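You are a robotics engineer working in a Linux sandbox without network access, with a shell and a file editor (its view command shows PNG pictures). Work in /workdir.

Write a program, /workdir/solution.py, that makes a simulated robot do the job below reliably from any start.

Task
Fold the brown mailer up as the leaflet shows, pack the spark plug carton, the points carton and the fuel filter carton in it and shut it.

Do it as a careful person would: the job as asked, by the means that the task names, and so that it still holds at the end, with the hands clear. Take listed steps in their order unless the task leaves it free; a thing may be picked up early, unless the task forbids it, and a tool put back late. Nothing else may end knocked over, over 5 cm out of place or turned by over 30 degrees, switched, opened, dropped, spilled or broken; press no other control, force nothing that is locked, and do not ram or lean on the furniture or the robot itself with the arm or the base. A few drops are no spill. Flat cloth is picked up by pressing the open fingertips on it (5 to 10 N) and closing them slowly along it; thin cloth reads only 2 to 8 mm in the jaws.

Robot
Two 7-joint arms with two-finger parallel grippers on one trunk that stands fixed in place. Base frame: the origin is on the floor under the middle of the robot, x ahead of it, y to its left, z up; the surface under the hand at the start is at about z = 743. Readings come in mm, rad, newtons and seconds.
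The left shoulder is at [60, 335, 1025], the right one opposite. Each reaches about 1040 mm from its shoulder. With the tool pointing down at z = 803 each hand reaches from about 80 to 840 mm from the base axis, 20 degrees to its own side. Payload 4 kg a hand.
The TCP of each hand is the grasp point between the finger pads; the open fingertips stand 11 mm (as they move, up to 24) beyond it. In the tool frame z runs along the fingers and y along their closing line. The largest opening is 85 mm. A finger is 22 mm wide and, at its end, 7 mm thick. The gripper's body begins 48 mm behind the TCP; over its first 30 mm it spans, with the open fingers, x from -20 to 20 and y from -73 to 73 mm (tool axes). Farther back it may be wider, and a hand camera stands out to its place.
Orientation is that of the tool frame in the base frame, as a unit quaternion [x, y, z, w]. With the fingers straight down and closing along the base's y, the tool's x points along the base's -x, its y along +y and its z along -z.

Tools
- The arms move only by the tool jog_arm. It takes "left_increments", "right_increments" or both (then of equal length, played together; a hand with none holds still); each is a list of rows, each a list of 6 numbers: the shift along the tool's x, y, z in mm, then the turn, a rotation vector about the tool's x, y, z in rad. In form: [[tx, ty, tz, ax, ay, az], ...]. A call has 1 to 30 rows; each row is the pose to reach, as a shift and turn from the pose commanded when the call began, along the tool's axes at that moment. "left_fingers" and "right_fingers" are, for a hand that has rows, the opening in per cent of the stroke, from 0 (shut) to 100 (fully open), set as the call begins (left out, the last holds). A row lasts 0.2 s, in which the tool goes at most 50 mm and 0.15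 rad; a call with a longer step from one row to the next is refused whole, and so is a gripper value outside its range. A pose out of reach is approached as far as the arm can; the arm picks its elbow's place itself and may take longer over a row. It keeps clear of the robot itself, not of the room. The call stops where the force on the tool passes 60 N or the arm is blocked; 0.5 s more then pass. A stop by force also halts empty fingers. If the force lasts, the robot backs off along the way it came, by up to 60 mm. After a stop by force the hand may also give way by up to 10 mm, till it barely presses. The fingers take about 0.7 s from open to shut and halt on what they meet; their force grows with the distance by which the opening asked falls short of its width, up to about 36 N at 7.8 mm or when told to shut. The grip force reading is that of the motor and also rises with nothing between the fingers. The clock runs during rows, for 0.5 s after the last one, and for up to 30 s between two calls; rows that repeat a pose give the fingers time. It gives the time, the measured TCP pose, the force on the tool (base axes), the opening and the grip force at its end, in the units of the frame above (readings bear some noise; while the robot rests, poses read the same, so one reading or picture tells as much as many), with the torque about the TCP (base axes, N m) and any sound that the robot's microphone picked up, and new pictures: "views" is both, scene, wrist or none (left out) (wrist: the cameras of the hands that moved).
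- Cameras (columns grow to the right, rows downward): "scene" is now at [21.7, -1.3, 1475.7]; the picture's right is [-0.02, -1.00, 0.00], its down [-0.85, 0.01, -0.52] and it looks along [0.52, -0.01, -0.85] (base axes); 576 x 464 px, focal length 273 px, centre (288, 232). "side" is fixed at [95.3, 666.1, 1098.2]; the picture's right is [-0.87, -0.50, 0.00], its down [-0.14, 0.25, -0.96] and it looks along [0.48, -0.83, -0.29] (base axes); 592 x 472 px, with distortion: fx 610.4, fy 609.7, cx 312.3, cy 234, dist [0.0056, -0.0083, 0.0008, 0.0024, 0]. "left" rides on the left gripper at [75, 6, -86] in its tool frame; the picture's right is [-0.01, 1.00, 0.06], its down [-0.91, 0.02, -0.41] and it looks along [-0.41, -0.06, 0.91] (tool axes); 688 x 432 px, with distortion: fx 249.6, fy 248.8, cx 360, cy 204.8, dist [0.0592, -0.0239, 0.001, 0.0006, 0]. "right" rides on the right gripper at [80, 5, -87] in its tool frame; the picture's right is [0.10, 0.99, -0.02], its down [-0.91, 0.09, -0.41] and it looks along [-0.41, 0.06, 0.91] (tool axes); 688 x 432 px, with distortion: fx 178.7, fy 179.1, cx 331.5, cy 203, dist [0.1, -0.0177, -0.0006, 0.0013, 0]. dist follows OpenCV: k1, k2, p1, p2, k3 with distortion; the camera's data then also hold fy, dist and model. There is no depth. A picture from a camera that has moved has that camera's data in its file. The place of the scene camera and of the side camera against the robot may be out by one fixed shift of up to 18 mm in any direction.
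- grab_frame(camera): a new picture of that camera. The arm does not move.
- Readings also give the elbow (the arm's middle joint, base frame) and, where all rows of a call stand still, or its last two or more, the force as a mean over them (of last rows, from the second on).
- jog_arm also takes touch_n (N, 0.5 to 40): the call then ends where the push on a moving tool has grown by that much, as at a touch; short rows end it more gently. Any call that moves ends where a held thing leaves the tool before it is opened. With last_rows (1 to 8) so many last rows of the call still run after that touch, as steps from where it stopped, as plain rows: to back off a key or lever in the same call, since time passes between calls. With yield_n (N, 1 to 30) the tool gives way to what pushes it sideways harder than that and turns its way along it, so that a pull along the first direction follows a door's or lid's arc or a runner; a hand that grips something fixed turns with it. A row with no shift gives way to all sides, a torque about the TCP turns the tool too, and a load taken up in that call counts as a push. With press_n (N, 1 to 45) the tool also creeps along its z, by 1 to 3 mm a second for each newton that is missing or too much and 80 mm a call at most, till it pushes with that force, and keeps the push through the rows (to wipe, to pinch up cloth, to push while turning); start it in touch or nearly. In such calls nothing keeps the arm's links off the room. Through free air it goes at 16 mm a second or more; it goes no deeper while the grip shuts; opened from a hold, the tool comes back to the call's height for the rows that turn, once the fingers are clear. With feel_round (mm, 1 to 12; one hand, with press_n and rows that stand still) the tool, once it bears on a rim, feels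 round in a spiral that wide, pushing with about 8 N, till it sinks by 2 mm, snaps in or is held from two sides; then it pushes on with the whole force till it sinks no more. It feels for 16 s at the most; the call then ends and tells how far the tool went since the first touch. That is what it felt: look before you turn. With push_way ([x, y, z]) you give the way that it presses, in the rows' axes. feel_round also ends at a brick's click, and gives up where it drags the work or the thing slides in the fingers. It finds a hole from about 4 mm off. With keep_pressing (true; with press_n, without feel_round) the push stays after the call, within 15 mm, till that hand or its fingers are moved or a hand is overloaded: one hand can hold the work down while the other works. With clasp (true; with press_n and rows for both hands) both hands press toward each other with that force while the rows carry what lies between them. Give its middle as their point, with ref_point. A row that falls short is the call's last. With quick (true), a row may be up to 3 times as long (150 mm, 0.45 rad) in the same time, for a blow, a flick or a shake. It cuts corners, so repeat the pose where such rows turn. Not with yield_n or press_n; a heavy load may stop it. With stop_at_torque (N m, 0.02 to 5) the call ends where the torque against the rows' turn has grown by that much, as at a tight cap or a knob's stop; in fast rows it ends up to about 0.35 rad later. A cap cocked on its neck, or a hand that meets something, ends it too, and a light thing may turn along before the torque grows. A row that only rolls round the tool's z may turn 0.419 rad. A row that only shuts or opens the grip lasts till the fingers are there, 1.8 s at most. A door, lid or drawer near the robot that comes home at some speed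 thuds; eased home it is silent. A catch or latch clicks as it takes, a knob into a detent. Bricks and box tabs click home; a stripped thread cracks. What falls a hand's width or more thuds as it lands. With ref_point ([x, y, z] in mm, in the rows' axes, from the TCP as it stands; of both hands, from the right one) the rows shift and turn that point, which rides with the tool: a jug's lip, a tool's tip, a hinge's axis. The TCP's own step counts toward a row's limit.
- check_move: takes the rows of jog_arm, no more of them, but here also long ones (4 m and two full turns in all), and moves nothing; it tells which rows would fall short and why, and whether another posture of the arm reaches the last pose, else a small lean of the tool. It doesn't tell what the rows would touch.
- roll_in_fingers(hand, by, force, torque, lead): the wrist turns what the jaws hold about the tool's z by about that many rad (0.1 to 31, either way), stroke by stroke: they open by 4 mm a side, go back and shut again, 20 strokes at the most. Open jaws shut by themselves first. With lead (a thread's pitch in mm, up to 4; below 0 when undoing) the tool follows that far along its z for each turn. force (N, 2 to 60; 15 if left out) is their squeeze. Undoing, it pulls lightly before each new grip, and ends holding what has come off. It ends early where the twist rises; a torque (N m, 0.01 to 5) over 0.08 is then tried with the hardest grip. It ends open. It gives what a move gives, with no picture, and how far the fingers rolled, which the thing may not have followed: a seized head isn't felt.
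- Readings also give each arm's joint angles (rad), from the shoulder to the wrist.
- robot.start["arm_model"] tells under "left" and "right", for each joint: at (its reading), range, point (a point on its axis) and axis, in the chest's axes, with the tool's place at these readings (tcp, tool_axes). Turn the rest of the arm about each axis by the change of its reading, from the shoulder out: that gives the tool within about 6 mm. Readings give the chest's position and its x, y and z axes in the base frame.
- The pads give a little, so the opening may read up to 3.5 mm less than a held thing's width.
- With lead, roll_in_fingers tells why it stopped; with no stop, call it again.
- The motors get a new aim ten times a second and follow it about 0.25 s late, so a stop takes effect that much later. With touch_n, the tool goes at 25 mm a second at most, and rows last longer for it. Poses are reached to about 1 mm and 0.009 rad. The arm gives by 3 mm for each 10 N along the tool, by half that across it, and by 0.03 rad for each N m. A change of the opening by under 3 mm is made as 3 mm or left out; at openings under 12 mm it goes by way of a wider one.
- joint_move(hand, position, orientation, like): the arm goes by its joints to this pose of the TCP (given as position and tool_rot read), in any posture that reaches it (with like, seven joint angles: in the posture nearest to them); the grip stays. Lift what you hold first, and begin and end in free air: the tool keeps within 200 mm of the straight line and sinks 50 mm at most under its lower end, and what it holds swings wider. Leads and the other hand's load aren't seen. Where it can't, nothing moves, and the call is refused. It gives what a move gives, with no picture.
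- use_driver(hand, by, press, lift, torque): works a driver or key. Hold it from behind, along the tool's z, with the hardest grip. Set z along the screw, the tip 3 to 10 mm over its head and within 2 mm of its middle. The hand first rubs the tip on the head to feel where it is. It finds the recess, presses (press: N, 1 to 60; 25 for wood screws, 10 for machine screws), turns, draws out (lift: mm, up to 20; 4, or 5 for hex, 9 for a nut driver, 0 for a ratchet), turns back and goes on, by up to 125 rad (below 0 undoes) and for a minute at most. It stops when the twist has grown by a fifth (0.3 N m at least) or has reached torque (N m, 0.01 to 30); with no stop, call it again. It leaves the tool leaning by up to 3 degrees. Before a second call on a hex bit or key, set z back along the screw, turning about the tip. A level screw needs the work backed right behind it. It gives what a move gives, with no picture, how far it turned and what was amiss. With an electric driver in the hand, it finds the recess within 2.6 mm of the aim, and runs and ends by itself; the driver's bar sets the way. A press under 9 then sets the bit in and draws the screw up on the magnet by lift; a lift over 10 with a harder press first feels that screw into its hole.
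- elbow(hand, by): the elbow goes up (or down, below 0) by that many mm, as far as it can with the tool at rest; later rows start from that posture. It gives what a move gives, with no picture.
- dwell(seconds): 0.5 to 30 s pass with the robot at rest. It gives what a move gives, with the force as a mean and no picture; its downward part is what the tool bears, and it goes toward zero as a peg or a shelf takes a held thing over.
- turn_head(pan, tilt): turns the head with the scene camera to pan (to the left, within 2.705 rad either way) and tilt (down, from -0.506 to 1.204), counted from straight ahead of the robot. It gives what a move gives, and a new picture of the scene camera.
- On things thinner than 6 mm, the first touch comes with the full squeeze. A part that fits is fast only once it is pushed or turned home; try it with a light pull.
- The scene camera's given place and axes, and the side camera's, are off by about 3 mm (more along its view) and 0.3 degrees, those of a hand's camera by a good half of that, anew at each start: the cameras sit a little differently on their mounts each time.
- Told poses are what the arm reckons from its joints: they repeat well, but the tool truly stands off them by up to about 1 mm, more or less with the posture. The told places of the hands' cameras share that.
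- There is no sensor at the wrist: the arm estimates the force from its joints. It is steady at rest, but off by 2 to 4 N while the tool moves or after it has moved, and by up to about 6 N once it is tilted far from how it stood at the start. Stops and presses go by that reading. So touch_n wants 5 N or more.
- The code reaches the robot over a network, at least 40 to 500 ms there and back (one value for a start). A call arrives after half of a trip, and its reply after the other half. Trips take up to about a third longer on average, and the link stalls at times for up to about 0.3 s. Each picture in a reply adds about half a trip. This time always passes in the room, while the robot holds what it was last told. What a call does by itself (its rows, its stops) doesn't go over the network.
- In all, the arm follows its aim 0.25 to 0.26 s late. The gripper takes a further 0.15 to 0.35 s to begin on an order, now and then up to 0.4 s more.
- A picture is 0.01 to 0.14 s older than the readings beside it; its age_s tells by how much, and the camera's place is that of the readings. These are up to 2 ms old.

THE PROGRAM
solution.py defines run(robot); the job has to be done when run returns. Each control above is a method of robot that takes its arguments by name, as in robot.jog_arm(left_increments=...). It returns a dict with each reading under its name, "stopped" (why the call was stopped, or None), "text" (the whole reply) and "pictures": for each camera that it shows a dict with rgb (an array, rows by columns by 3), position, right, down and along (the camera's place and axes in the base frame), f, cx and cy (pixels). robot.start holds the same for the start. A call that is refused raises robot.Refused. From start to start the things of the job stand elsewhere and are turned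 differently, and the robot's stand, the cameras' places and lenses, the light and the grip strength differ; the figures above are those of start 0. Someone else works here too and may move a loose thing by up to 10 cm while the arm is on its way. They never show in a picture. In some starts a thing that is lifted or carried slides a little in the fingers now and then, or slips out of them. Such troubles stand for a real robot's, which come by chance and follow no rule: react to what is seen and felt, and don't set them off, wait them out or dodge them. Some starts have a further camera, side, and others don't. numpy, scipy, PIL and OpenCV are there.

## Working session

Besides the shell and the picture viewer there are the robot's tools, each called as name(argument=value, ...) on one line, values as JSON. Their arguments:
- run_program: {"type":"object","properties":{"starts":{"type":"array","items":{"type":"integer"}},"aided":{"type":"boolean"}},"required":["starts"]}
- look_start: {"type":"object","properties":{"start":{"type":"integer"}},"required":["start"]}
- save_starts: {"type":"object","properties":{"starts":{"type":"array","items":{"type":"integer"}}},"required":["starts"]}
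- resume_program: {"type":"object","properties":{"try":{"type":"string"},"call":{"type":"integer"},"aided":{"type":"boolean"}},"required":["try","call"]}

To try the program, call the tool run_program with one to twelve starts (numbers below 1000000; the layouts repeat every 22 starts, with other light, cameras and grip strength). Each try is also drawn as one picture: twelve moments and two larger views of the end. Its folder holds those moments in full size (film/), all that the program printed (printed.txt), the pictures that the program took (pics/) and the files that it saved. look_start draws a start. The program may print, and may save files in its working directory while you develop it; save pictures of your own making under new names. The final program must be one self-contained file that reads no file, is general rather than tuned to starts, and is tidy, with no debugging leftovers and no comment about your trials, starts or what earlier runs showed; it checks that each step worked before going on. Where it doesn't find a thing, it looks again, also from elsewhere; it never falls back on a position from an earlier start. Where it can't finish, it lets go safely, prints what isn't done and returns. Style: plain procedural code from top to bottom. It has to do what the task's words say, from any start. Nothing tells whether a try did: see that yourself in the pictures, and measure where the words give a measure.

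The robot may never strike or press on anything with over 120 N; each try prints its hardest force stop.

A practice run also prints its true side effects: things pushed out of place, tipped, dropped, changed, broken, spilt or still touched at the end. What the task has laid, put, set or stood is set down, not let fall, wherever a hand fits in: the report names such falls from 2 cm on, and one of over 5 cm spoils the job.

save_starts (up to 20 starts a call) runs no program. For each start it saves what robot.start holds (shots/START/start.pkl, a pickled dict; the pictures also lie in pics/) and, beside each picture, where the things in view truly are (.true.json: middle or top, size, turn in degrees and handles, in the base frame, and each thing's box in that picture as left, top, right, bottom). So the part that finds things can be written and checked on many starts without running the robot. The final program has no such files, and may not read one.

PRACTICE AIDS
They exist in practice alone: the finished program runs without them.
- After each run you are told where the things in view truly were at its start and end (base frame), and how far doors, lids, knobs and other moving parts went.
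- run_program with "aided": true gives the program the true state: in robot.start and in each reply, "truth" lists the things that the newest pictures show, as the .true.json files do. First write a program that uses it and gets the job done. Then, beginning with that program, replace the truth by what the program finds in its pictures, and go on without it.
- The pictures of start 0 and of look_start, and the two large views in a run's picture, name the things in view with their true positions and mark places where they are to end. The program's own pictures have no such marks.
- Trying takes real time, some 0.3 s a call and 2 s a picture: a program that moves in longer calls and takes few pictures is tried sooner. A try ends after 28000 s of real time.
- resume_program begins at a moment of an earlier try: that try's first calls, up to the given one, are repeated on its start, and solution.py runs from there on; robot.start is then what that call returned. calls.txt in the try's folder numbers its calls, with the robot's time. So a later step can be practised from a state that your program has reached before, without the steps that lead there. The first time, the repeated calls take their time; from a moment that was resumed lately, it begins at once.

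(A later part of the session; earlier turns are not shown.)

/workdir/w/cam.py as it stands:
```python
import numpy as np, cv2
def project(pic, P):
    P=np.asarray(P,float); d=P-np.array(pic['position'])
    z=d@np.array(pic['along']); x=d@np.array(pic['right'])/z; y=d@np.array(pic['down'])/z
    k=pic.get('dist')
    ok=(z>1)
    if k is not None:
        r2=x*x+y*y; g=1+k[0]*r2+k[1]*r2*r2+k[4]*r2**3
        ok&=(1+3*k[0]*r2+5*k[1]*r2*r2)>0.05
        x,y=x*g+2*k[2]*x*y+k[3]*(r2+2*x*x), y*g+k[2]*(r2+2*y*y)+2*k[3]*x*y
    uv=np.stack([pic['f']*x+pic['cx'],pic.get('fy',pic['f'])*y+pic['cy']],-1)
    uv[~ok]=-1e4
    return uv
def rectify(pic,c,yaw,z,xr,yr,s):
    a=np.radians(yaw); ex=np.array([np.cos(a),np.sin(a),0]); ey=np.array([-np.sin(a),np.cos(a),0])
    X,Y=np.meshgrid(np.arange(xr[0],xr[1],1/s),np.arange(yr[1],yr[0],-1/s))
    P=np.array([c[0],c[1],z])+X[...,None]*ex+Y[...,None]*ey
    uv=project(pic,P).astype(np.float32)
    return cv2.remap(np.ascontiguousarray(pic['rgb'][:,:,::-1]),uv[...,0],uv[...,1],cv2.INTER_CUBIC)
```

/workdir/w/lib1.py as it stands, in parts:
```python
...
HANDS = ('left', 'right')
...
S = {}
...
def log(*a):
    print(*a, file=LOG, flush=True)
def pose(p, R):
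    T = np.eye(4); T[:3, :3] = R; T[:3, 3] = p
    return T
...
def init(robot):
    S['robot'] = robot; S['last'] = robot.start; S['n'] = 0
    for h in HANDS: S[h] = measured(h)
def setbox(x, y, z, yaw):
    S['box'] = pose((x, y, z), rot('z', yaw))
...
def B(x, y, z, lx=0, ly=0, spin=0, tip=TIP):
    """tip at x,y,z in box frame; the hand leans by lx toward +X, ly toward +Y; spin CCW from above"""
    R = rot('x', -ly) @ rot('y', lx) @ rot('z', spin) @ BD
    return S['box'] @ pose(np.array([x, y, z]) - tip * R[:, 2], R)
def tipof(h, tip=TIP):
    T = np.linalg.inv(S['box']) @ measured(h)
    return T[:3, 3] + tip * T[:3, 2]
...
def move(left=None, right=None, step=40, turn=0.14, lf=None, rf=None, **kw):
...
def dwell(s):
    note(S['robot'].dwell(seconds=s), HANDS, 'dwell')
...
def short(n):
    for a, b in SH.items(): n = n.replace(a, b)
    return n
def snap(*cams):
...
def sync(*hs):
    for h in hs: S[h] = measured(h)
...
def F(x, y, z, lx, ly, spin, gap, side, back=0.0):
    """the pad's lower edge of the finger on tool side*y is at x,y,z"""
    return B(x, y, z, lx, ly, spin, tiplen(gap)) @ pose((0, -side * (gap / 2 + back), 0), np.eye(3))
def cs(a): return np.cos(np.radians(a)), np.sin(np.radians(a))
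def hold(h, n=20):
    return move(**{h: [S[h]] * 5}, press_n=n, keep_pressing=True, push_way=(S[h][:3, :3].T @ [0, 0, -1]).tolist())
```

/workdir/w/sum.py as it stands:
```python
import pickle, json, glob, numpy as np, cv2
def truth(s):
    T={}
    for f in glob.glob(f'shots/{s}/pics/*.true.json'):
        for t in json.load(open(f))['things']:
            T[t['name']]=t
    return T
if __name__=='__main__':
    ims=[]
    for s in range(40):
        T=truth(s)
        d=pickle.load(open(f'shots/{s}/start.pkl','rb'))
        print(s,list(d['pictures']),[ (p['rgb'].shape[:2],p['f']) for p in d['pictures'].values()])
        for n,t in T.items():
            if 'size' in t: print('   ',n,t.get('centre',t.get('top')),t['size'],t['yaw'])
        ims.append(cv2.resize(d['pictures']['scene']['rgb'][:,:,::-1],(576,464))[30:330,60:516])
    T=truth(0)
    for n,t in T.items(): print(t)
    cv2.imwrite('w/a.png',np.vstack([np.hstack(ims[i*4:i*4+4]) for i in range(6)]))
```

View /workdir/w/a.png

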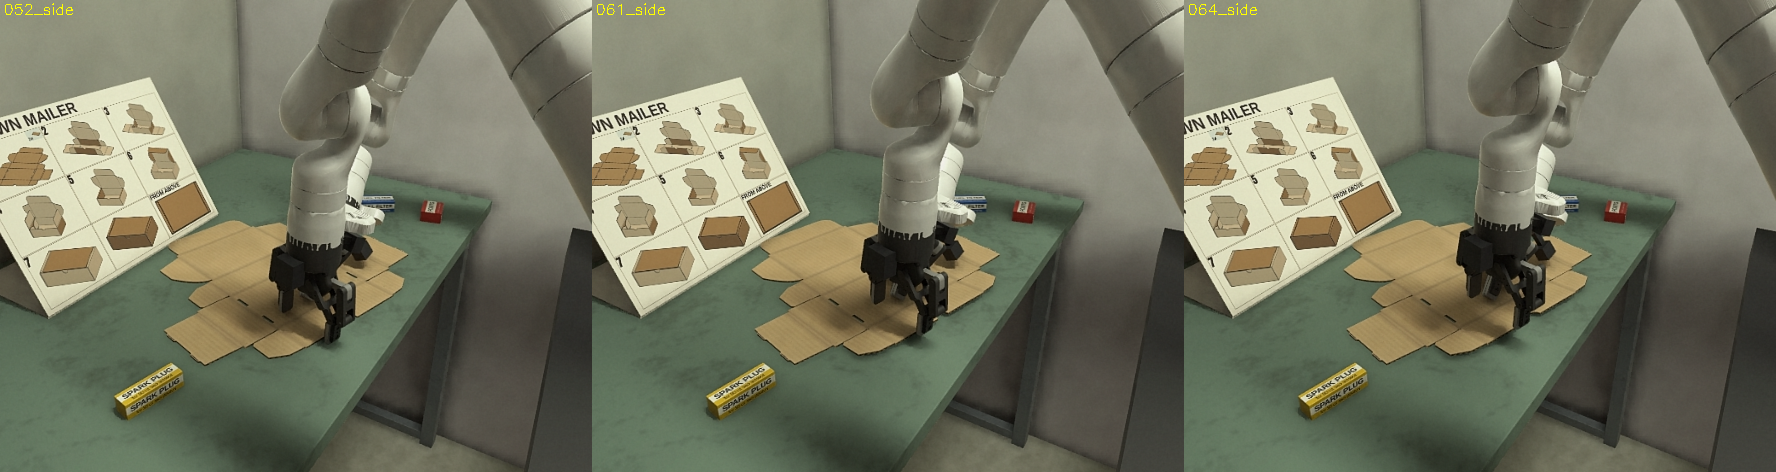

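```bash
cd /workdir && cat >> w/lib1.py <<'E'
def ang(n): return {short(t['name']):t.get('now') for t in S['last']['truth']}.get(n)
E
cat w/lib1.py > solution.py; cat >> solution.py <<'E'
def run(robot):
    init(robot); setbox(543,-9.3,742.3,-110)
    L=lambda y,z,ly=-4: F(-60,y,z,0,ly,90,85,1)
    move(right=B(-20,-35,35,45,25,90)); sync('right')
    move(right=B(20,15,20,40,25,90)); sync('right')
    move(right=B(20,15,-5,40,25,90),touch_n=6,step=3); hold('right',25)
    def arc(a,r): c,s=cs(a); return L(-56.5-r*c,58*s,-4)
    move(left=[L(-122,1),L(-114,1)],step=10)
    for a in (10,20,30,45,60):
        c,s=cs(a)
        move(left=L(-56.5-58*c,58*s-6),step=8)
    move(left=[L(-125,45),L(-135,70)],step=10)
    def P(a,r=45): c,s=cs(a); return B(-50,-56.5-r*c-7-1.5*s,1.5+r*s-1.5*c,-10,0,90)
    move(left=B(-50,-150,70,-10,0,90),lf=0)
    move(left=B(-50,-130,20,-10,0,90))
    for a in (90,105,120,135,150,165):
        move(left=[B(-50,-95,30,-10,0,90)]+[P(b) for b in range(90,a+1,15)],step=12)
        move(left=[P(b) for b in range(a,89,-15)]+[B(-50,-125,30,-10,0,90)],step=15)
        if a in (90,135): dwell(5); dwell(25)
    dwell(5); dwell(30); dwell(30)
    snap('side')
E
cat > w/l.sh <<'E'
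d=$(ls -d /workdir/runs/* | tail -1); echo $d; cat $d/log.txt
E
```

```text
(no output)
```

resume_program(try="007_start1", call=48, aided=true)

```text
start 1: the program ran to its end; ended at 274 s after 33 calls; force stops 0; side effects: spares box is still touched; picture: runs/008_start1/film.png
truly, at the start (base frame, mm): brown mailer middle [513.0, -11.0, 744.0], turned -116.0 degrees; spark plug carton middle [590.0, 294.0, 754.0], turned -105.0 degrees; brown mailer inside top [517.0, -13.0, 745.0], turned -116.0 degrees; points carton middle [427.0, -378.0, 754.0], turned -80.0 degrees; fuel filter carton middle [542.0, -361.0, 754.0], turned -149.0 degrees; brown mailer right inner wall middle [430.0, -184.0, 744.0], turned to 0.0 degrees (shut 90.0, open 0.0); brown mailer right wall top middle [443.0, -155.0, 744.0], turned to 0.0 degrees (shut 90.0, open 0.0); brown mailer right back ear middle [537.0, -155.0, 744.0], turned to 0.0 degrees (shut 90.0, open 0.0); brown mailer right lid wing middle [619.0, -183.0, 744.0], turned to 0.0 degrees (shut 90.0, open 0.0); brown mailer left front ear middle [489.0, 134.0, 744.0], turned to -0.0 degrees (shut 90.0, open 0.0); brown mailer right outer wall middle [458.0, -126.0, 744.0], turned to -0.0 degrees (shut 90.0, open 0.0); brown mailer front wall middle [436.0, 26.0, 744.0], turned to 0.0 degrees (shut 90.0, open 0.0); brown mailer left outer wall middle [569.0, 104.0, 744.0], turned to -0.0 degrees (shut 90.0, open 0.0); brown mailer left wall top middle [583.0, 133.0, 744.0], turned to 0.0 degrees (shut 90.0, open 0.0); brown mailer left inner wall middle [596.0, 162.0, 744.0], turned to 0.0 degrees (shut 90.0, open 0.0); brown mailer right front ear middle [385.0, -82.0, 744.0], turned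 to -0.0 degrees (shut 90.0, open 0.0)
truly, at the end (base frame, mm): brown mailer middle [544.0, -13.0, 744.0], turned -109.0 degrees; spark plug carton middle [590.0, 294.0, 754.0], turned -105.0 degrees; brown mailer inside top [548.0, -14.0, 745.0], turned -109.0 degrees; points carton middle [427.0, -378.0, 754.0], turned -80.0 degrees; fuel filter carton middle [542.0, -361.0, 754.0], turned -149.0 degrees; brown mailer back wall middle [625.0, -41.0, 744.0], turned to 0.0 degrees (shut 90.0, open 0.0); brown mailer front wall middle [464.0, 16.0, 747.0], turned to 5.9 degrees (shut 90.0, open 0.0); brown mailer left front ear middle [505.0, 128.0, 747.0], turned to 0.0 degrees (shut 90.0, open 0.0); brown mailer right outer wall middle [502.0, -133.0, 744.0], turned to 0.0 degrees (shut 90.0, open 0.0); brown mailer right back ear middle [584.0, -154.0, 744.0], turned to 0.0 degrees (shut 90.0, open 0.0); brown mailer right wall top middle [491.0, -164.0, 744.0], turned to -0.0 degrees (shut 90.0, open 0.0); brown mailer right front ear middle [425.0, -98.0, 747.0], turned to 0.0 degrees (shut 90.0, open 0.0); brown mailer left outer wall middle [587.0, 108.0, 744.0], turned to 0.0 degrees (shut 90.0, open 0.0); brown mailer lid middle [704.0, -69.0, 744.0], turned to 0.0 degrees (shut 90.0, open 0.0); brown mailer right inner wall middle [481.0, -194.0, 744.0], turned to -0.0 degrees (shut 90.0, open 0.0); brown mailer left back ear middle [663.0, 73.0, 744.0], turned to 0.0 degrees (shut 90.0, open 0.0)
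truly, parts that move: brown mailer right inner wall turns from 90 (shut) to 0 (open) degrees: 0 at the start, 0 to 0 on the way, -0 at the end; brown mailer right wall top turns from 90 (shut) to 0 (open) degrees: 0 at the start, 0 to 0 on the way, -0 at the end; brown mailer right back ear turns from 90 (shut) to 0 (open) degrees: 0 at the start, 0 to 0 on the way, 0 at the end; brown mailer right lid wing turns from 90 (shut) to 0 (open) degrees: 0 at the start, 0 to 0 on the way, 0 at the end; brown mailer left front ear turns from 90 (shut) to 0 (open) degrees: -0 at the start, -0 to -0 on the way, 0 at the end; brown mailer right outer wall turns from 90 (shut) to 0 (open) degrees: -0 at the start, -0 to 0.1 on the way, 0 at the end; brown mailer front wall turns from 90 (shut) to 0 (open) degrees: 0 at the start, 0 to 5.9 on the way, 5.9 at the end; brown mailer left outer wall turns from 90 (shut) to 0 (open) degrees: -0 at the start, -0 to 0.1 on the way, 0 at the end
```

```bash
cd /workdir; sh w/l.sh | sed 's/ r(.*\] / /'
```

```text
/workdir/runs/008_start1
1  l(-57.7,-88.9,20.4) F(-0.3,-0.5,-0.1) g85 e0.6 front=6
2  l(-57.8,-89.1,20.4) F(-0.4,-0.3,-0.2) g85 e0.5 front=6
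3  l(-57.8,-89.1,20.4) F(-0.5,-0.8,0.1) g85 e0.5 front=6
4  l(-57.6,-89.4,20.7) F(-0.5,-0.8,0.2) g85 e0.2 front=6
5  l(-60.0,-70.9,-9.4) F(-0.1,-1.2,1.0) g85 e0.5 front=6
6  l(-60.3,-70.0,-5.8) F(1.5,-1.1,-0.1) g85 e0.5 front=6
7  l(-60.5,-67.7,4.3) F(0.0,-0.6,-0.6) g85 e0.7 front=6
8  l(-60.2,-63.1,13.3) F(0.1,-1.8,-1.2) g85 e0.4 front=6
9  l(-60.3,-53.6,25.1) F(-0.3,-1.3,-0.2) g85 e0.7 front=6
10  l(-60.6,-42.0,34.5) F(0.2,-1.2,-0.1) g85 e0.7 front=6
11  l(-60.2,-92.3,60.1) F(-0.8,-0.8,-0.9) g85 e0.6 front=6
12  l(-49.7,-150.1,70.0) F(0.4,-0.8,0.3) g0 e0.4 front=6
13  l(-49.9,-129.8,20.1) F(0.3,-1.8,0.1) g0 e0.4 front=6
14  l(-49.8,-65.2,46.9) F(0.4,-1.0,-0.2) g0 e0.5 front=6
15  l(-50.2,-124.9,30.0) F(-0.4,-0.9,-0.4) g0 e0.2 front=6
16 dwell l(-49.9,-125.2,30.2) F(-0.2,-1.1,-0.5) g0 e0.2 front=6
17 dwell l(-49.9,-125.2,30.1) F(-0.2,-1.1,-0.6) g0 e0.2 front=6
18  l(-50.3,-53.7,44.8) F(0.3,-0.4,0.4) g0 e0.7 front=6
19  l(-49.7,-125.3,29.6) F(-0.9,-1.2,-0.3) g0 e0.6 front=6
20  l(-49.2,-42.3,40.4) F(-0.6,-1.1,0.1) g0 e1.2 front=6
21  l(-49.6,-124.7,29.3) F(-0.8,-1.4,-0.6) g0 e0.9 front=6
22  l(-50.1,-32.9,33.6) F(-0.6,-1.3,0.3) g0 e0.8 front=6
23  l(-49.4,-125.1,30.0) F(-0.3,-0.6,0.4) g0 e0.7 front=6
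24 dwell l(-49.2,-125.0,29.8) F(-0.3,-0.4,0.4) g0 e0.8 front=6
25 dwell l(-49.2,-125.0,29.8) F(-0.2,-0.4,0.3) g0 e0.8 front=6
26  l(-49.6,-25.6,24.6) F(-0.2,-1.4,-0.1) g0 e0.9 front=6
27  l(-50.1,-125.5,30.1) F(-0.2,-0.8,-0.6) g0 e0.5 front=6
28  l(-49.5,-20.9,14.8) F(1.0,-1.1,0.2) g0 e0.7 front=6
29  l(-49.9,-124.9,29.8) F(-0.1,-0.5,1.0) g0 e0.3 front=6
30 dwell l(-49.9,-124.9,29.8) F(-0.2,-0.4,0.9) g0 e0.3 front=6
31 dwell l(-49.9,-124.9,29.8) F(-0.3,-0.4,1.0) g0 e0.3 front=6
32 dwell l(-49.9,-124.9,29.8) F(-0.3,-0.4,0.9) g0 e0.3 front=6
    33 side [544,-13,744 y-109 t0] front=6
```

```bash
cd /workdir && python3 - <<'E'
s=open('solution.py').read()
a=s.index("    def arc(a,r): c,s"); b=s.index("    def P(a")
s=s[:a]+'''    move(left=[L(-125,12,-28),L(-122,3.3,-28)],step=10)
    move(left=L(-108,3.3,-28),step=4)
    for a in (15,30,45,60):
        c,s=cs(a)
        move(left=L(-56.5-48*c,48*s-3,-28),step=8)
    if ang('front')<30: return
    move(left=[L(-125,45,-28),L(-135,90)],step=10)
'''+s[b:]
open('solution.py','w').write(s)
E
```

```text
(no output)
```

resume_program(try="007_start1", call=48, aided=true)

```text
start 1: the program ran to its end; ended at 273 s after 33 calls; force stops 0; side effects: spares box is still touched; picture: runs/009_start1/film.png
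truly, at the start (base frame, mm): brown mailer middle [513.0, -11.0, 744.0], turned -116.0 degrees; spark plug carton middle [590.0, 294.0, 754.0], turned -105.0 degrees; brown mailer inside top [517.0, -13.0, 745.0], turned -116.0 degrees; points carton middle [427.0, -378.0, 754.0], turned -80.0 degrees; fuel filter carton middle [542.0, -361.0, 754.0], turned -149.0 degrees; brown mailer right inner wall middle [430.0, -184.0, 744.0], turned to 0.0 degrees (shut 90.0, open 0.0); brown mailer right wall top middle [443.0, -155.0, 744.0], turned to 0.0 degrees (shut 90.0, open 0.0); brown mailer right back ear middle [537.0, -155.0, 744.0], turned to 0.0 degrees (shut 90.0, open 0.0); brown mailer right lid wing middle [619.0, -183.0, 744.0], turned to 0.0 degrees (shut 90.0, open 0.0); brown mailer left front ear middle [489.0, 134.0, 744.0], turned to -0.0 degrees (shut 90.0, open 0.0); brown mailer right outer wall middle [458.0, -126.0, 744.0], turned to -0.0 degrees (shut 90.0, open 0.0); brown mailer front wall middle [436.0, 26.0, 744.0], turned to 0.0 degrees (shut 90.0, open 0.0); brown mailer left outer wall middle [569.0, 104.0, 744.0], turned to -0.0 degrees (shut 90.0, open 0.0); brown mailer left wall top middle [583.0, 133.0, 744.0], turned to 0.0 degrees (shut 90.0, open 0.0); brown mailer left inner wall middle [596.0, 162.0, 744.0], turned to 0.0 degrees (shut 90.0, open 0.0); brown mailer right front ear middle [385.0, -82.0, 744.0], turned to -0.0 degrees (shut 90.0, open 0.0)
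truly, at the end (base frame, mm): brown mailer middle [547.0, -13.0, 744.0], turned -111.0 degrees; spark plug carton middle [590.0, 294.0, 754.0], turned -105.0 degrees; brown mailer inside top [551.0, -14.0, 745.0], turned -111.0 degrees; points carton middle [427.0, -378.0, 754.0], turned -80.0 degrees; fuel filter carton middle [542.0, -361.0, 754.0], turned -149.0 degrees; brown mailer back wall middle [627.0, -44.0, 744.0], turned to 0.0 degrees (shut 90.0, open 0.0); brown mailer front wall middle [470.0, 17.0, 755.0], turned to 21.6 degrees (shut 90.0, open 0.0); brown mailer left front ear middle [513.0, 128.0, 754.0], turned to 0.0 degrees (shut 90.0, open 0.0); brown mailer right outer wall middle [502.0, -132.0, 744.0], turned to 0.0 degrees (shut 90.0, open 0.0); brown mailer right back ear middle [583.0, -155.0, 744.0], turned to 0.1 degrees (shut 90.0, open 0.0); brown mailer right wall top middle [490.0, -162.0, 744.0], turned to -0.0 degrees (shut 90.0, open 0.0); brown mailer right front ear middle [428.0, -95.0, 754.0], turned to 0.0 degrees (shut 90.0, open 0.0); brown mailer lid middle [706.0, -74.0, 744.0], turned to 0.0 degrees (shut 90.0, open 0.0); brown mailer left outer wall middle [593.0, 106.0, 744.0], turned to 0.0 degrees (shut 90.0, open 0.0); brown mailer right inner wall middle [479.0, -192.0, 744.0], turned to -0.0 degrees (shut 90.0, open 0.0); brown mailer left back ear middle [669.0, 69.0, 744.0], turned to 0.0 degrees (shut 90.0, open 0.0)
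truly, parts that move: brown mailer right inner wall turns from 90 (shut) to 0 (open) degrees: 0 at the start, 0 to 0 on the way, -0 at the end; brown mailer right wall top turns from 90 (shut) to 0 (open) degrees: 0 at the start, 0 to 0 on the way, -0 at the end; brown mailer right back ear turns from 90 (shut) to 0 (open) degrees: 0 at the start, 0 to 0.1 on the way, 0.1 at the end; brown mailer right lid wing turns from 90 (shut) to 0 (open) degrees: 0 at the start, 0 to 0 on the way, 0 at the end; brown mailer left front ear turns from 90 (shut) to 0 (open) degrees: -0 at the start, -0 to -0 on the way, 0 at the end; brown mailer right outer wall turns from 90 (shut) to 0 (open) degrees: -0 at the start, -0 to 0.1 on the way, 0 at the end; brown mailer front wall turns from 90 (shut) to 0 (open) degrees: 0 at the start, 0 to 49.6 on the way, 21.6 at the end; brown mailer left outer wall turns from 90 (shut) to 0 (open) degrees: -0 at the start, -0 to 0.1 on the way, 0 at the end
```

```bash
cd /workdir; sh w/l.sh | sed 's/ r(.*\] / /' | tail -n +6
```

```text
5  l(-60.5,-78.3,12.1) F(1.3,-1.8,-0.5) g85 e0.6 front=6
6  l(-60.4,-66.4,10.9) F(1.3,-4.3,0.4) g85 e2.1 front=7
7  l(-62.3,-62.5,16.1) F(-0.8,-4.5,-1.7) g85 e4.1 front=12
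8  l(-62.3,-59.1,26.0) F(-1.5,-6.4,-3.3) g85 e5.9 front=23
9  l(-63.4,-51.8,36.2) F(-3.2,-7.3,-2.6) g86 e6.5 front=34
10  l(-61.6,-40.6,45.4) F(-1.0,-7.0,-0.1) g85 e4.1 front=50
11  l(-60.9,-91.6,79.7) F(-0.0,-0.8,0.3) g85 e0.9 front=22
12  l(-50.0,-149.7,70.8) F(-0.2,-0.7,-0.9) g0 e0.8 front=22
13  l(-50.1,-129.5,20.2) F(-0.2,-1.2,0.0) g0 e0.5 front=22
14  l(-50.4,-64.8,46.1) F(0.6,-1.3,-0.5) g0 e0.6 front=22
15  l(-50.7,-124.9,30.3) F(-0.3,-1.8,-0.7) g0 e0.7 front=22
16 dwell l(-50.7,-124.7,30.3) F(-0.3,-1.8,-0.7) g0 e0.7 front=22
17 dwell l(-50.7,-124.7,30.3) F(-0.3,-1.8,-0.7) g0 e0.7 front=22
18  l(-50.5,-54.1,45.3) F(1.0,-1.1,-0.4) g0 e1.0 front=22
19  l(-50.5,-124.7,30.4) F(-0.8,-0.4,-0.1) g0 e0.7 front=22
20  l(-50.1,-42.0,41.7) F(0.7,-0.8,-0.5) g0 e0.5 front=22
21  l(-50.1,-124.8,30.7) F(-0.3,-1.7,-0.4) g0 e0.7 front=22
22  l(-50.2,-32.9,34.5) F(-0.4,-2.2,-0.4) g0 e0.3 front=22
23  l(-50.2,-125.2,30.5) F(0.2,-0.2,0.1) g0 e0.6 front=22
24 dwell l(-50.1,-125.0,30.4) F(0.2,0.0,-0.0) g0 e0.4 front=22
25 dwell l(-50.1,-125.0,30.4) F(0.2,0.0,-0.1) g0 e0.4 front=22
26  l(-50.4,-24.8,25.8) F(0.4,-0.7,0.3) g0 e0.7 front=22
27  l(-50.5,-125.1,30.4) F(-0.2,0.2,0.0) g0 e0.7 front=22
28  l(-50.3,-20.3,14.5) F(0.2,-1.0,0.5) g0 e0.4 front=22
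29  l(-50.3,-125.5,29.9) F(-0.4,-0.0,-0.3) g0 e0.7 front=22
30 dwell l(-50.6,-125.1,30.2) F(-0.4,-1.1,-0.3) g0 e0.7 front=22
31 dwell l(-50.6,-125.1,30.2) F(-0.5,-1.0,-0.3) g0 e0.7 front=22
32 dwell l(-50.6,-125.1,30.2) F(-0.5,-1.0,-0.3) g0 e0.7 front=22
    33 side [547,-13,744 y-111 t0] front=22
```

```bash
cd /workdir && cat w/lib1.py > solution.py; cat >> solution.py <<'E'
def run(robot):
    init(robot); setbox(547,-13,742.3,-111)
    Q=lambda y,z,ly=0: B(-50,y,z,-10,ly,90)
    def P(a,r=45): c,s=cs(a); return Q(-56.5-r*c-7-1.5*s,1.5+r*s-1.5*c)
    move(left=[Q(-125,12,-40),Q(-108,14,-40),Q(-95,30,-40),Q(-75,42,-15),P(90)],step=10)
    if ang('front')<30: return
    for a in (90,105,120,135,150,165):
        move(left=[Q(-95,30)]+[P(b) for b in range(90,a+1,15)],step=12)
        dwell(1)
        move(left=[P(b) for b in range(a,89,-15)]+[Q(-115,30)],step=15)
        if a in (90,135): dwell(20)
    dwell(30)
    snap('side')
E
```

```text
(no output)
```

resume_program(try="009_start1", call=61, aided=true)

```text
start 1: the program ran to its end; ended at 228 s after 23 calls; force stops 0; side effects: spares box is still touched; picture: runs/010_start1/film.png
truly, at the start (base frame, mm): brown mailer middle [513.0, -11.0, 744.0], turned -116.0 degrees; spark plug carton middle [590.0, 294.0, 754.0], turned -105.0 degrees; brown mailer inside top [517.0, -13.0, 745.0], turned -116.0 degrees; points carton middle [427.0, -378.0, 754.0], turned -80.0 degrees; fuel filter carton middle [542.0, -361.0, 754.0], turned -149.0 degrees; brown mailer right inner wall middle [430.0, -184.0, 744.0], turned to 0.0 degrees (shut 90.0, open 0.0); brown mailer right wall top middle [443.0, -155.0, 744.0], turned to 0.0 degrees (shut 90.0, open 0.0); brown mailer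 right back ear middle [537.0, -155.0, 744.0], turned to 0.0 degrees (shut 90.0, open 0.0); brown mailer right lid wing middle [619.0, -183.0, 744.0], turned to 0.0 degrees (shut 90.0, open 0.0); brown mailer left front ear middle [489.0, 134.0, 744.0], turned to -0.0 degrees (shut 90.0, open 0.0); brown mailer right outer wall middle [458.0, -126.0, 744.0], turned to -0.0 degrees (shut 90.0, open 0.0); brown mailer front wall middle [436.0, 26.0, 744.0], turned to 0.0 degrees (shut 90.0, open 0.0); brown mailer left outer wall middle [569.0, 104.0, 744.0], turned to -0.0 degrees (shut 90.0, open 0.0); brown mailer left wall top middle [583.0, 133.0, 744.0], turned to 0.0 degrees (shut 90.0, open 0.0); brown mailer left inner wall middle [596.0, 162.0, 744.0], turned to 0.0 degrees (shut 90.0, open 0.0); brown mailer right front ear middle [385.0, -82.0, 744.0], turned to -0.0 degrees (shut 90.0, open 0.0)
truly, at the end (base frame, mm): brown mailer middle [552.0, -15.0, 744.0], turned -113.0 degrees; spark plug carton middle [590.0, 294.0, 754.0], turned -105.0 degrees; brown mailer inside top [556.0, -17.0, 745.0], turned -113.0 degrees; points carton middle [427.0, -378.0, 754.0], turned -80.0 degrees; fuel filter carton middle [542.0, -361.0, 754.0], turned -149.0 degrees; brown mailer back wall middle [631.0, -49.0, 744.0], turned to 0.0 degrees (shut 90.0, open 0.0); brown mailer front wall middle [498.0, 8.0, 773.0], turned to 84.9 degrees (shut 90.0, open 0.0); brown mailer left front ear middle [541.0, 120.0, 771.0], turned to -11.8 degrees (shut 90.0, open 0.0); brown mailer right outer wall middle [501.0, -132.0, 744.0], turned to 0.0 degrees (shut 90.0, open 0.0); brown mailer right back ear middle [582.0, -159.0, 744.0], turned to 0.1 degrees (shut 90.0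, open 0.0); brown mailer right front ear middle [446.0, -99.0, 771.0], turned to -11.8 degrees (shut 90.0, open 0.0); brown mailer right wall top middle [489.0, -162.0, 744.0], turned to 0.0 degrees (shut 90.0, open 0.0); brown mailer left outer wall middle [603.0, 102.0, 744.0], turned to 0.0 degrees (shut 90.0, open 0.0); brown mailer lid middle [708.0, -83.0, 744.0], turned to -0.0 degrees (shut 90.0, open 0.0); brown mailer right inner wall middle [476.0, -191.0, 744.0], turned to -0.0 degrees (shut 90.0, open 0.0); brown mailer left back ear middle [677.0, 61.0, 744.0], turned to 0.1 degrees (shut 90.0, open 0.0)
truly, parts that move: brown mailer right inner wall turns from 90 (shut) to 0 (open) degrees: 0 at the start, 0 to 0 on the way, -0 at the end; brown mailer right wall top turns from 90 (shut) to 0 (open) degrees: 0 at the start, 0 to 0 on the way, 0 at the end; brown mailer right back ear turns from 90 (shut) to 0 (open) degrees: 0 at the start, 0 to 0.1 on the way, 0.1 at the end; brown mailer right lid wing turns from 90 (shut) to 0 (open) degrees: 0 at the start, 0 to 0 on the way, 0 at the end; brown mailer left front ear turns from 90 (shut) to 0 (open) degrees: -0 at the start, -29.5 to -0 on the way, -11.8 at the end; brown mailer right outer wall turns from 90 (shut) to 0 (open) degrees: -0 at the start, -0 to 0.2 on the way, 0 at the end; brown mailer front wall turns from 90 (shut) to 0 (open) degrees: 0 at the start, 0 to 147.6 on the way, 84.9 at the end; brown mailer left outer wall turns from 90 (shut) to 0 (open) degrees: -0 at the start, -0 to 0.1 on the way, 0 at the end
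```

```bash
cd /workdir; sh w/l.sh | sed 's/ r(.*\[/ [/'
```

```text
/workdir/runs/010_start1
1  l(-51.1,-64.7,54.3) F(-3.5,-6.6,13.8) g0 e7.8 [550,-15,744 y-112 t0] front=85
2  l(-50.6,-65.0,54.3) F(-3.2,-5.9,14.3) g0 e7.8 [550,-15,744 y-112 t0] front=84
3 dwell l(-50.7,-64.8,54.2) F(-3.1,-5.8,13.9) g0 e7.8 [550,-15,744 y-112 t0] front=84
4  l(-50.4,-115.3,30.1) F(0.2,-0.5,-0.3) g0 e0.4 [550,-15,744 y-112 t0] front=37
5 dwell l(-50.3,-115.3,30.2) F(0.3,-0.4,-0.3) g0 e0.4 [550,-15,744 y-112 t0] front=37
6  l(-49.1,-51.6,54.5) F(0.4,-2.5,13.4) g0 e9.3 [552,-16,744 y-113 t0] front=96
7 dwell l(-49.2,-51.4,54.5) F(0.0,-2.3,13.1) g0 e9.3 [552,-16,744 y-113 t0] front=96
8  l(-50.5,-115.0,30.5) F(-0.3,-0.9,-1.3) g0 e0.6 [552,-16,744 y-113 t0] front=43
9  l(-49.0,-42.6,42.7) F(1.9,-5.2,2.0) g0 e1.7 [552,-16,744 y-113 t0] front=111
10 dwell l(-49.4,-42.3,42.4) F(1.6,-5.1,1.8) g0 e1.3 [552,-16,744 y-113 t0] front=112
11  l(-50.5,-115.0,30.8) F(-0.7,-1.2,-0.5) g0 e0.9 [552,-16,744 y-113 t0] front=62
12  l(-49.8,-32.4,36.1) F(0.5,-2.8,3.6) g0 e1.7 [552,-16,744 y-113 t0] front=126
13 dwell l(-49.8,-32.4,36.0) F(0.7,-2.8,3.5) g0 e1.7 [552,-16,744 y-113 t0] front=126
14  l(-50.6,-115.3,30.4) F(0.1,-1.4,0.4) g0 e0.7 [552,-16,744 y-113 t0] front=70
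15 dwell l(-50.3,-115.2,30.4) F(0.2,-1.3,0.3) g0 e0.5 [552,-15,744 y-113 t0] front=70
16  l(-50.0,-25.5,29.7) F(0.7,-5.2,7.0) g0 e4.4 [552,-15,744 y-113 t0] front=137 Lfe=-4 Rfe=-4
17 dwell l(-49.9,-25.1,29.2) F(0.7,-4.4,6.4) g0 e3.9 [552,-15,744 y-113 t0] front=138 Lfe=-6 Rfe=-6
18  l(-49.9,-115.3,31.0) F(-0.3,-0.2,-0.9) g0 e1.0 [552,-15,744 y-113 t0] front=78 Lfe=-1 Rfe=-1
19  l(-50.2,-22.3,25.1) F(-1.2,-10.8,17.7) g0 e10.6 [552,-15,744 y-113 t0] front=144 Lfe=-16 Rfe=-16
20 dwell l(-50.0,-20.9,22.9) F(-1.6,-7.4,15.7) g0 e8.3 [552,-15,744 y-113 t0] front=148 Lfe=-30 Rfe=-30
21  l(-50.5,-115.3,30.8) F(0.1,-0.6,0.0) g0 e0.9 [552,-15,744 y-113 t0] front=85 Lfe=-12 Rfe=-12
22 dwell l(-50.4,-115.6,30.2) F(-0.8,-0.5,-0.4) g0 e0.6 [552,-15,744 y-113 t0] front=85 Lfe=-12 Rfe=-12
    23 side [552,-15,744 y-113 t0] front=85 Lfe=-12 Rfe=-12
```

```bash
cd /workdir
cat > w/ik.py <<'E'
import pickle, numpy as np
from scipy.spatial.transform import Rotation as Rot
from scipy.optimize import least_squares
M=pickle.load(open('/workdir/shots/0/start.pkl','rb'))['arm_model']
def fk(h,q):
    m=M[h]; R=np.eye(3); t=np.zeros(3); pts=[];axs=[]
    for i in range(7):
        p=np.array(m['point'][i]); a=np.array(m['axis'][i]); a/=np.linalg.norm(a)
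        pts.append(R@p+t+[0,0,1025]); axs.append(R@a)
        Q=Rot.from_rotvec(a*(q[i]-m['at'][i])).as_matrix()
        t=t+R@(p-Q@p); R=R@Q
    T=np.eye(4); T[:3,:3]=R@np.array(m['tool_axes']).T; T[:3,3]=R@np.array(m['tcp'])+t+[0,0,1025]
    return T,np.array(pts),np.array(axs)
def simple(h,T):
    """j4, and least |j6| over elbow swivel (elbow high or outward)"""
    w=T[:3,3]-309.5*T[:3,2]; s=np.array([60,335 if h=='left' else -335,1025.]); d=np.linalg.norm(w-s)
    if d>734: return None
    j4=np.pi-np.arccos(np.clip((421**2+314**2-d*d)/(2*421*314),-1,1))
    u=(w-s)/d; a=(421**2-314**2+d*d)/(2*d); r=np.sqrt(421**2-a*a)
    up=np.array([0,0,1.])-u*u[2]; up/=np.linalg.norm(up); v=np.cross(up,u)*(1 if h=='left' else -1)
    out=[]
    for sw in np.radians([0,30,60]):
        e=s+a*u+r*(np.cos(sw)*up+np.sin(sw)*v); f=(w-e)/314
        out.append(np.arccos(f@T[:3,2]))
    return j4,min(out)
if __name__=='__main__':
    for x,y in ((400,40),(435,40),(560,0),(560,-60),(620,40),(730,136),(800,40),(826,40)):
        print(x,y)
        for lx in (0,25,45):
            s=''
            for ly in (-45,-30,-15,0,15,30,45):
                R=Rot.from_euler('y',ly,degrees=True).as_matrix()@Rot.from_euler('x',-lx,degrees=True).as_matrix()@np.diag([-1,1,-1.])
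                T=np.eye(4);T[:3,:3]=R;T[:3,3]=np.array([x,y,755])-20*R[:,2]
                r=simple('left',T)
                s+=f' {ly}:'+('far      ' if r is None else f'{r[0]:.2f}/{r[1]:.2f}')+('!' if r is None or r[0]>2.5 or r[1]>2 else ' ')
            print('   lx',lx,s)
E
python3 w/ik.py
cat > w/r.py <<'E'
import sys; sys.path.insert(0,'w')
from cam import *
from sum import truth
import pickle
ims=[]
for s in range(22):
    d=pickle.load(open(f'shots/{s}/start.pkl','rb')); z=truth(s)['brown mailer']['foot_top_z'][0]
    k=0.27
    im=rectify(d['pictures']['scene'],(0,0),-90,z,(-750,750),(200,1150),k)
    for x in range(300,1101,100): cv2.line(im,(0,int((1150-x)*k)),(999,int((1150-x)*k)),(255,255,0) if x in(500,900) else (90,90,90))
    cv2.putText(im,str(s),(3,14),0,0.5,(0,255,255)); ims.append(im)
ims+=[ims[0]*0]*2
cv2.imwrite('w/a.png',np.vstack([np.hstack(ims[i:i+4]) for i in range(0,24,4)]))
E
python3 w/r.py
```

```text
400 40
   lx 0  -45:2.30/0.79  -30:2.21/0.45  -15:2.05/0.33  0:1.84/0.60  15:1.59/0.94  30:1.32/1.29  45:1.01/1.62 
   lx 25  -45:2.64/1.40! -30:2.52/0.83! -15:2.33/0.39  0:2.11/0.20  15:1.87/0.55  30:1.62/0.90  45:1.36/1.23 
   lx 45  -45:2.63/1.32! -30:2.54/0.89! -15:2.38/0.48  0:2.20/0.25  15:2.00/0.41  30:1.80/0.68  45:1.59/0.94 
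435 40
   lx 0  -45:2.26/0.77  -30:2.15/0.42  -15:1.97/0.35  0:1.74/0.65  15:1.47/1.02  30:1.17/1.38  45:0.81/1.75 
   lx 25  -45:2.56/1.29! -30:2.43/0.73  -15:2.23/0.30  0:2.00/0.28  15:1.75/0.64  30:1.48/1.00  45:1.20/1.34 
   lx 45  -45:2.53/1.12! -30:2.43/0.73  -15:2.27/0.37  0:2.08/0.27  15:1.88/0.50  30:1.67/0.78  45:1.46/1.04 
560 0
   lx 0  -45:1.92/0.63  -30:1.76/0.39  -15:1.53/0.57  0:1.22/0.96  15:0.82/1.40  30:far      ! 45:far      !
   lx 25  -45:2.18/0.83  -30:2.02/0.38  -15:1.79/0.23  0:1.52/0.58  15:1.20/0.99  30:0.80/1.41  45:far      !
   lx 45  -45:2.14/0.68  -30:2.02/0.37  -15:1.84/0.24  0:1.62/0.48  15:1.38/0.79  30:1.10/1.11  45:0.78/1.43 
560 -60
   lx 0  -45:1.75/0.63  -30:1.60/0.49  -15:1.36/0.68  0:1.04/1.06  15:0.55/1.54  30:far      ! 45:far      !
   lx 25  -45:2.06/0.72  -30:1.91/0.29  -15:1.69/0.28  0:1.42/0.60  15:1.09/1.01  30:0.64/1.46  45:far      !
   lx 45  -45:2.07/0.75  -30:1.95/0.43  -15:1.78/0.20  0:1.56/0.44  15:1.32/0.75  30:1.03/1.08  45:0.69/1.41 
620 40
   lx 0  -45:1.88/0.57  -30:1.69/0.34  -15:1.42/0.61  0:1.06/1.05  15:0.52/1.58  30:far      ! 45:far      !
   lx 25  -45:2.07/0.73  -30:1.89/0.29  -15:1.64/0.31  0:1.33/0.73  15:0.94/1.18  30:0.31/1.74  45:far      !
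   lx 45  -45:1.98/0.43  -30:1.84/0.18  -15:1.65/0.34  0:1.41/0.66  15:1.12/1.00  30:0.77/1.36  45:far      !
730 136
   lx 0  -45:1.74/0.41  -30:1.50/0.29  -15:1.15/0.74  0:0.61/1.30  15:far      ! 30:far      ! 45:far      !
   lx 25  -45:1.79/0.38  -30:1.57/0.12  -15:1.27/0.59  0:0.83/1.09  15:far      ! 30:far      ! 45:far      !
   lx 45  -45:1.60/0.05  -30:1.43/0.36  -15:1.19/0.71  0:0.84/1.10  15:0.17/1.65  30:far      ! 45:far      !
800 40
   lx 0  -45:1.30/0.36  -30:1.00/0.58  -15:0.41/1.16  0:far      ! 15:far      ! 30:far      ! 45:far      !
   lx 25  -45:1.45/0.23  -30:1.19/0.30  -15:0.78/0.82  0:far      ! 15:far      ! 30:far      ! 45:far      !
   lx 45  -45:1.30/0.10  -30:1.09/0.45  -15:0.76/0.86  0:far      ! 15:far      ! 30:far      ! 45:far      !
826 40
   lx 0  -45:1.20/0.36  -30:0.86/0.65  -15:far      ! 0:far      ! 15:far      ! 30:far      ! 45:far      !
   lx 25  -45:1.34/0.16  -30:1.06/0.38  -15:0.57/0.94  0:far      ! 15:far      ! 30:far      ! 45:far      !
   lx 45  -45:1.18/0.18  -30:0.95/0.54  -15:0.53/0.99  0:far      ! 15:far      ! 30:far      ! 45:far      !
```

View /workdir/w/a.png

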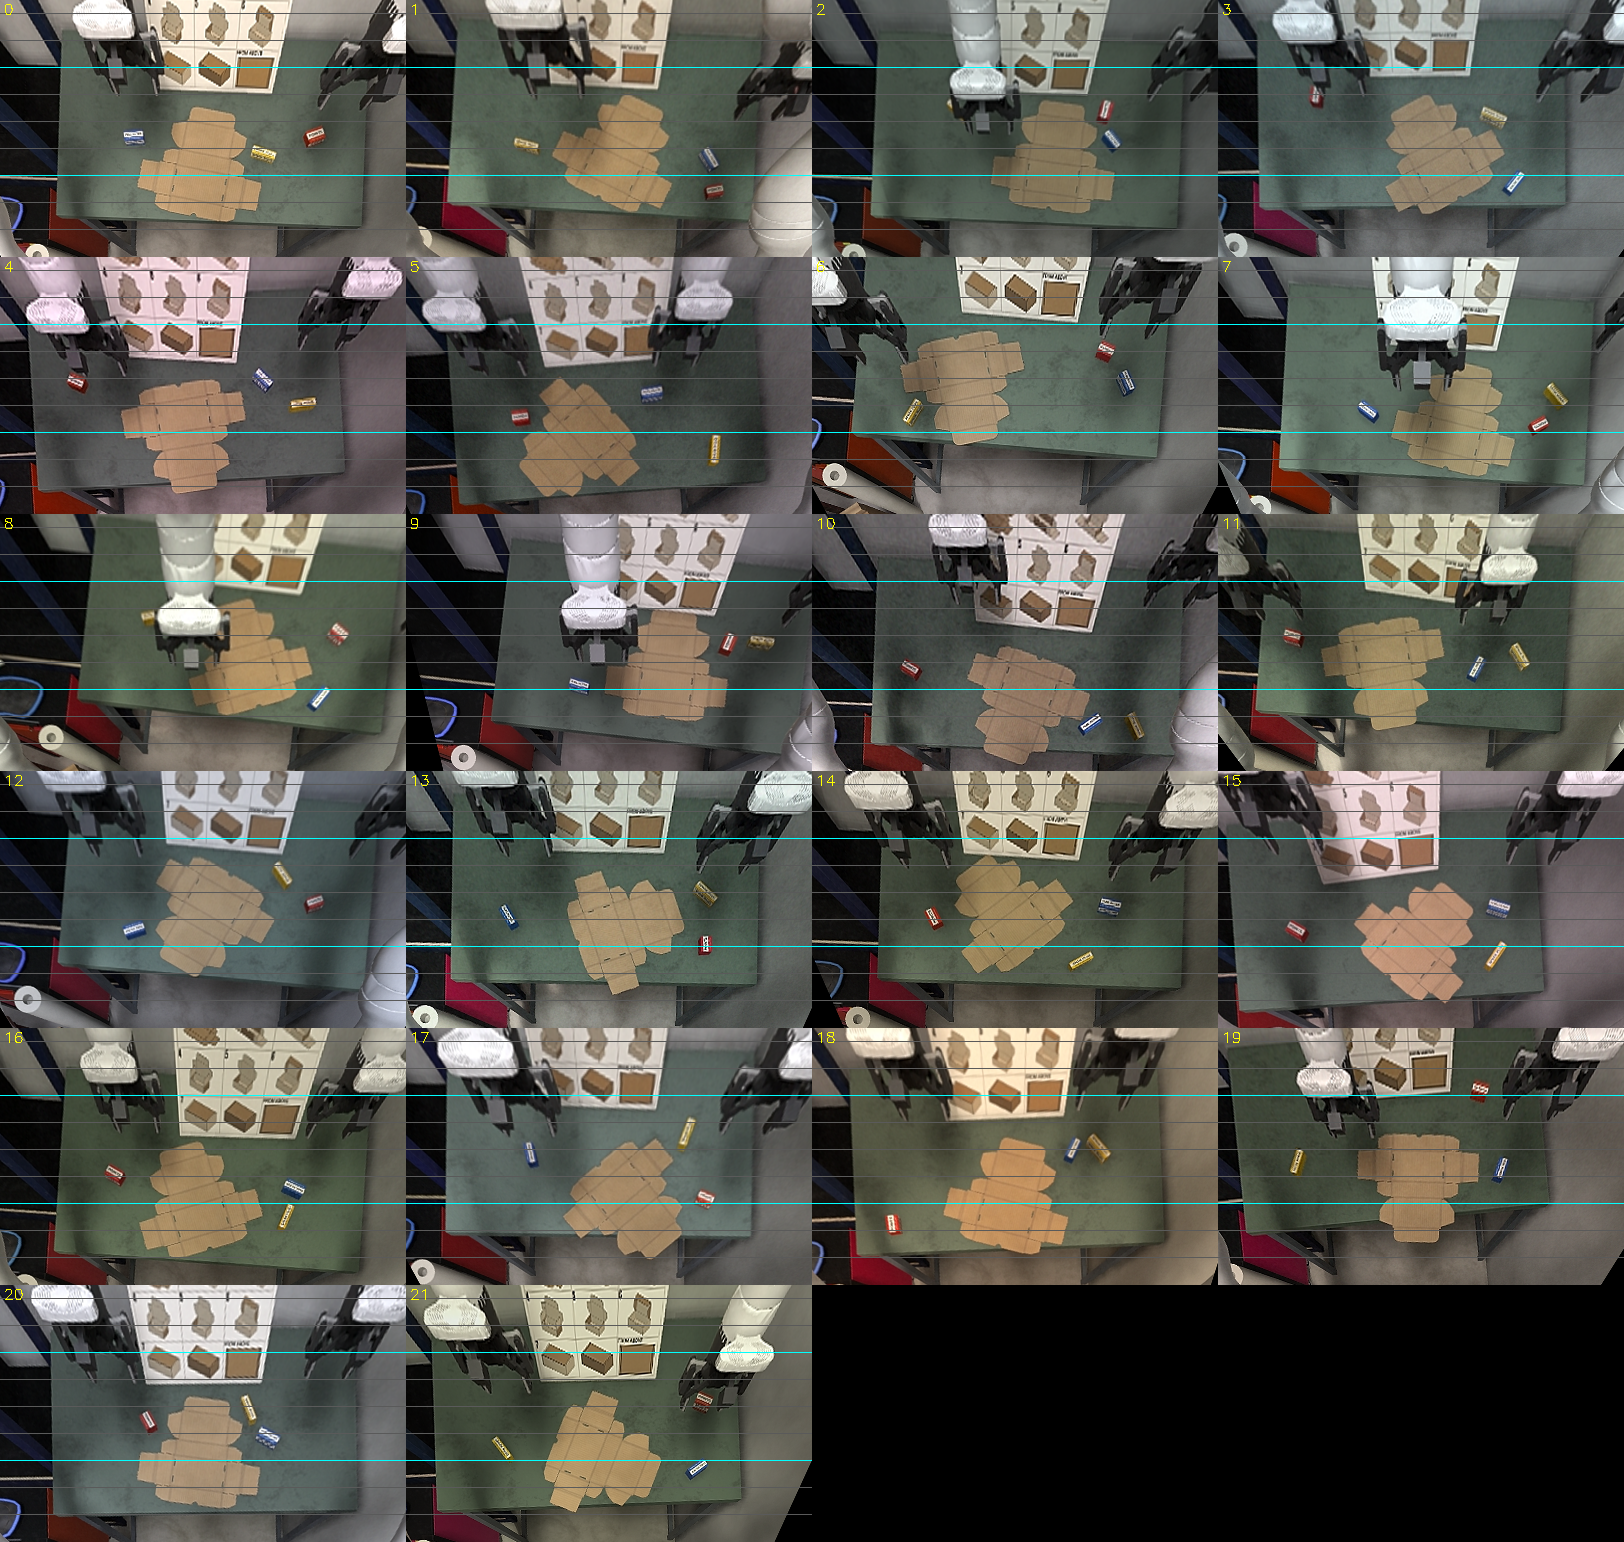

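```bash
cd /workdir
cat >> w/lib1.py <<'E'
def shift(T, x=0, y=0, z=0):
    return pose(S['box'][:3, :3] @ [x, y, z], np.eye(3)) @ T
def pct(gap): return gap / 85 * 100
def pin(h, x, y, lx, ly=0, spin=0, n=22):
    """hold the floor down"""
    T = B(x, y, 0, lx, ly, spin); R = T[:3, :3]
    z = 3 + 11 * abs(R[2, 0]) + 7 * abs(R[2, 1])
    move(**{h: B(x, y, z + 12, lx, ly, spin)}); sync(h)
    off = n * (0.35 * np.array([0, 0, -1.]) + 0.2 * R[:, 2] * -R[2, 2])
    move(**{h: pose(off, np.eye(3)) @ B(x, y, z, lx, ly, spin)}, step=6)
    S[h + 'up'] = B(x, y, z + 10, lx, ly, spin)
def unpin(h, up=70):
    move(**{h: S[h + 'up']}, step=8)
    move(**{h: shift(S[h + 'up'], z=up)}); sync(h)
def rebox():
    m = {t['name']: t for t in S['last']['truth']}['brown mailer']
    setbox(m['centre'][0], m['centre'][1], S['box'][2, 3], m['yaw'])
E
cat w/lib1.py > solution.py; cat >> solution.py <<'E'
def drag(x,y,yaw):
    move(B(120,0,60,15),B(-120,0,60,-15),lf=0,rf=0)
    move(B(120,0,15,15),B(-120,0,15,-15)); sync(*HANDS)
    move(B(120,0,0,15),B(-120,0,0,-15),step=5)
    b=S['box']; x0,y0,z=b[:3,3]; a0=np.degrees(np.arctan2(b[1,0],b[0,0])); L=[];R=[]
    for t in np.linspace(0,1,9)[1:]:
        setbox(x0+(x-x0)*t,y0+(y-y0)*t,z,a0+(yaw-a0)*t); L.append(B(120,0,0,15)); R.append(B(-120,0,0,-15))
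    move(L,R,step=15)
    move(B(120,0,15,15),B(-120,0,15,-15),step=6); rebox()
def front(over=155):
    W=lambda y,z,ly=-8: F(-50,y,z,0,ly,-90,45,-1)
    move(B(30,30,50,35),W(-122,25),rf=pct(45)); pin('left',30,30,35); sync('right')
    move(right=W(-122,1.3),step=8)
    move(right=[W(-56.5-48*cs(a)[0],1.3+50*cs(a)[1]) for a in range(0,71,10)],step=8)
    move(right=[W(-100,48),W(-116,40),W(-116,14)],step=15)
    move(right=[W(-58-58*cs(a)[0],58*cs(a)[1]-16) for a in range(35,91,11)]+[W(-56.5-42*cs(a)[0]-1.5*cs(a)[1],1.5+42*cs(a)[1]-1.5*cs(a)[0]) for a in np.linspace(90,over,7)],step=12)
    snap('side')
    move(right=[W(-40,45),W(-70,66)],step=15); rebox()
def back(over=155):
    W=lambda y,z,ly=8,g=45: F(-30,y,z,0,ly,-90,g,1)
    unpin('left'); move(B(40,-28,80,35),[W(0,110),W(284,60),W(284,25)]); pin('left',40,-28,35); sync('right'); snap('scene')
    move(right=W(284,0,8),step=8)
    move(right=[W(224+43*cs(a)[0],0+45*cs(a)[1]) for a in range(0,71,10)],step=8); snap('side')
def run(robot):
    init(robot); m=robot.start['truth'][0]; setbox(*m['centre'][:2],m['foot_top_z'][0],m['yaw'])
    move(B(200,0,200,0,0,-90),B(-300,0,200,0,0,-90),lf=0,rf=0)
    move(B(60,0,20),B(-300,0,200)); sync(*HANDS)
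    move(left=B(60,0,-10),touch_n=6,step=3); S['box'][2,3]+=tipof('left')[2]-3; log(S['box'][2,3])
    move(left=B(60,0,40))
    drag(530,0,90)
    front(); back()
E
```

```text
(no output)
```

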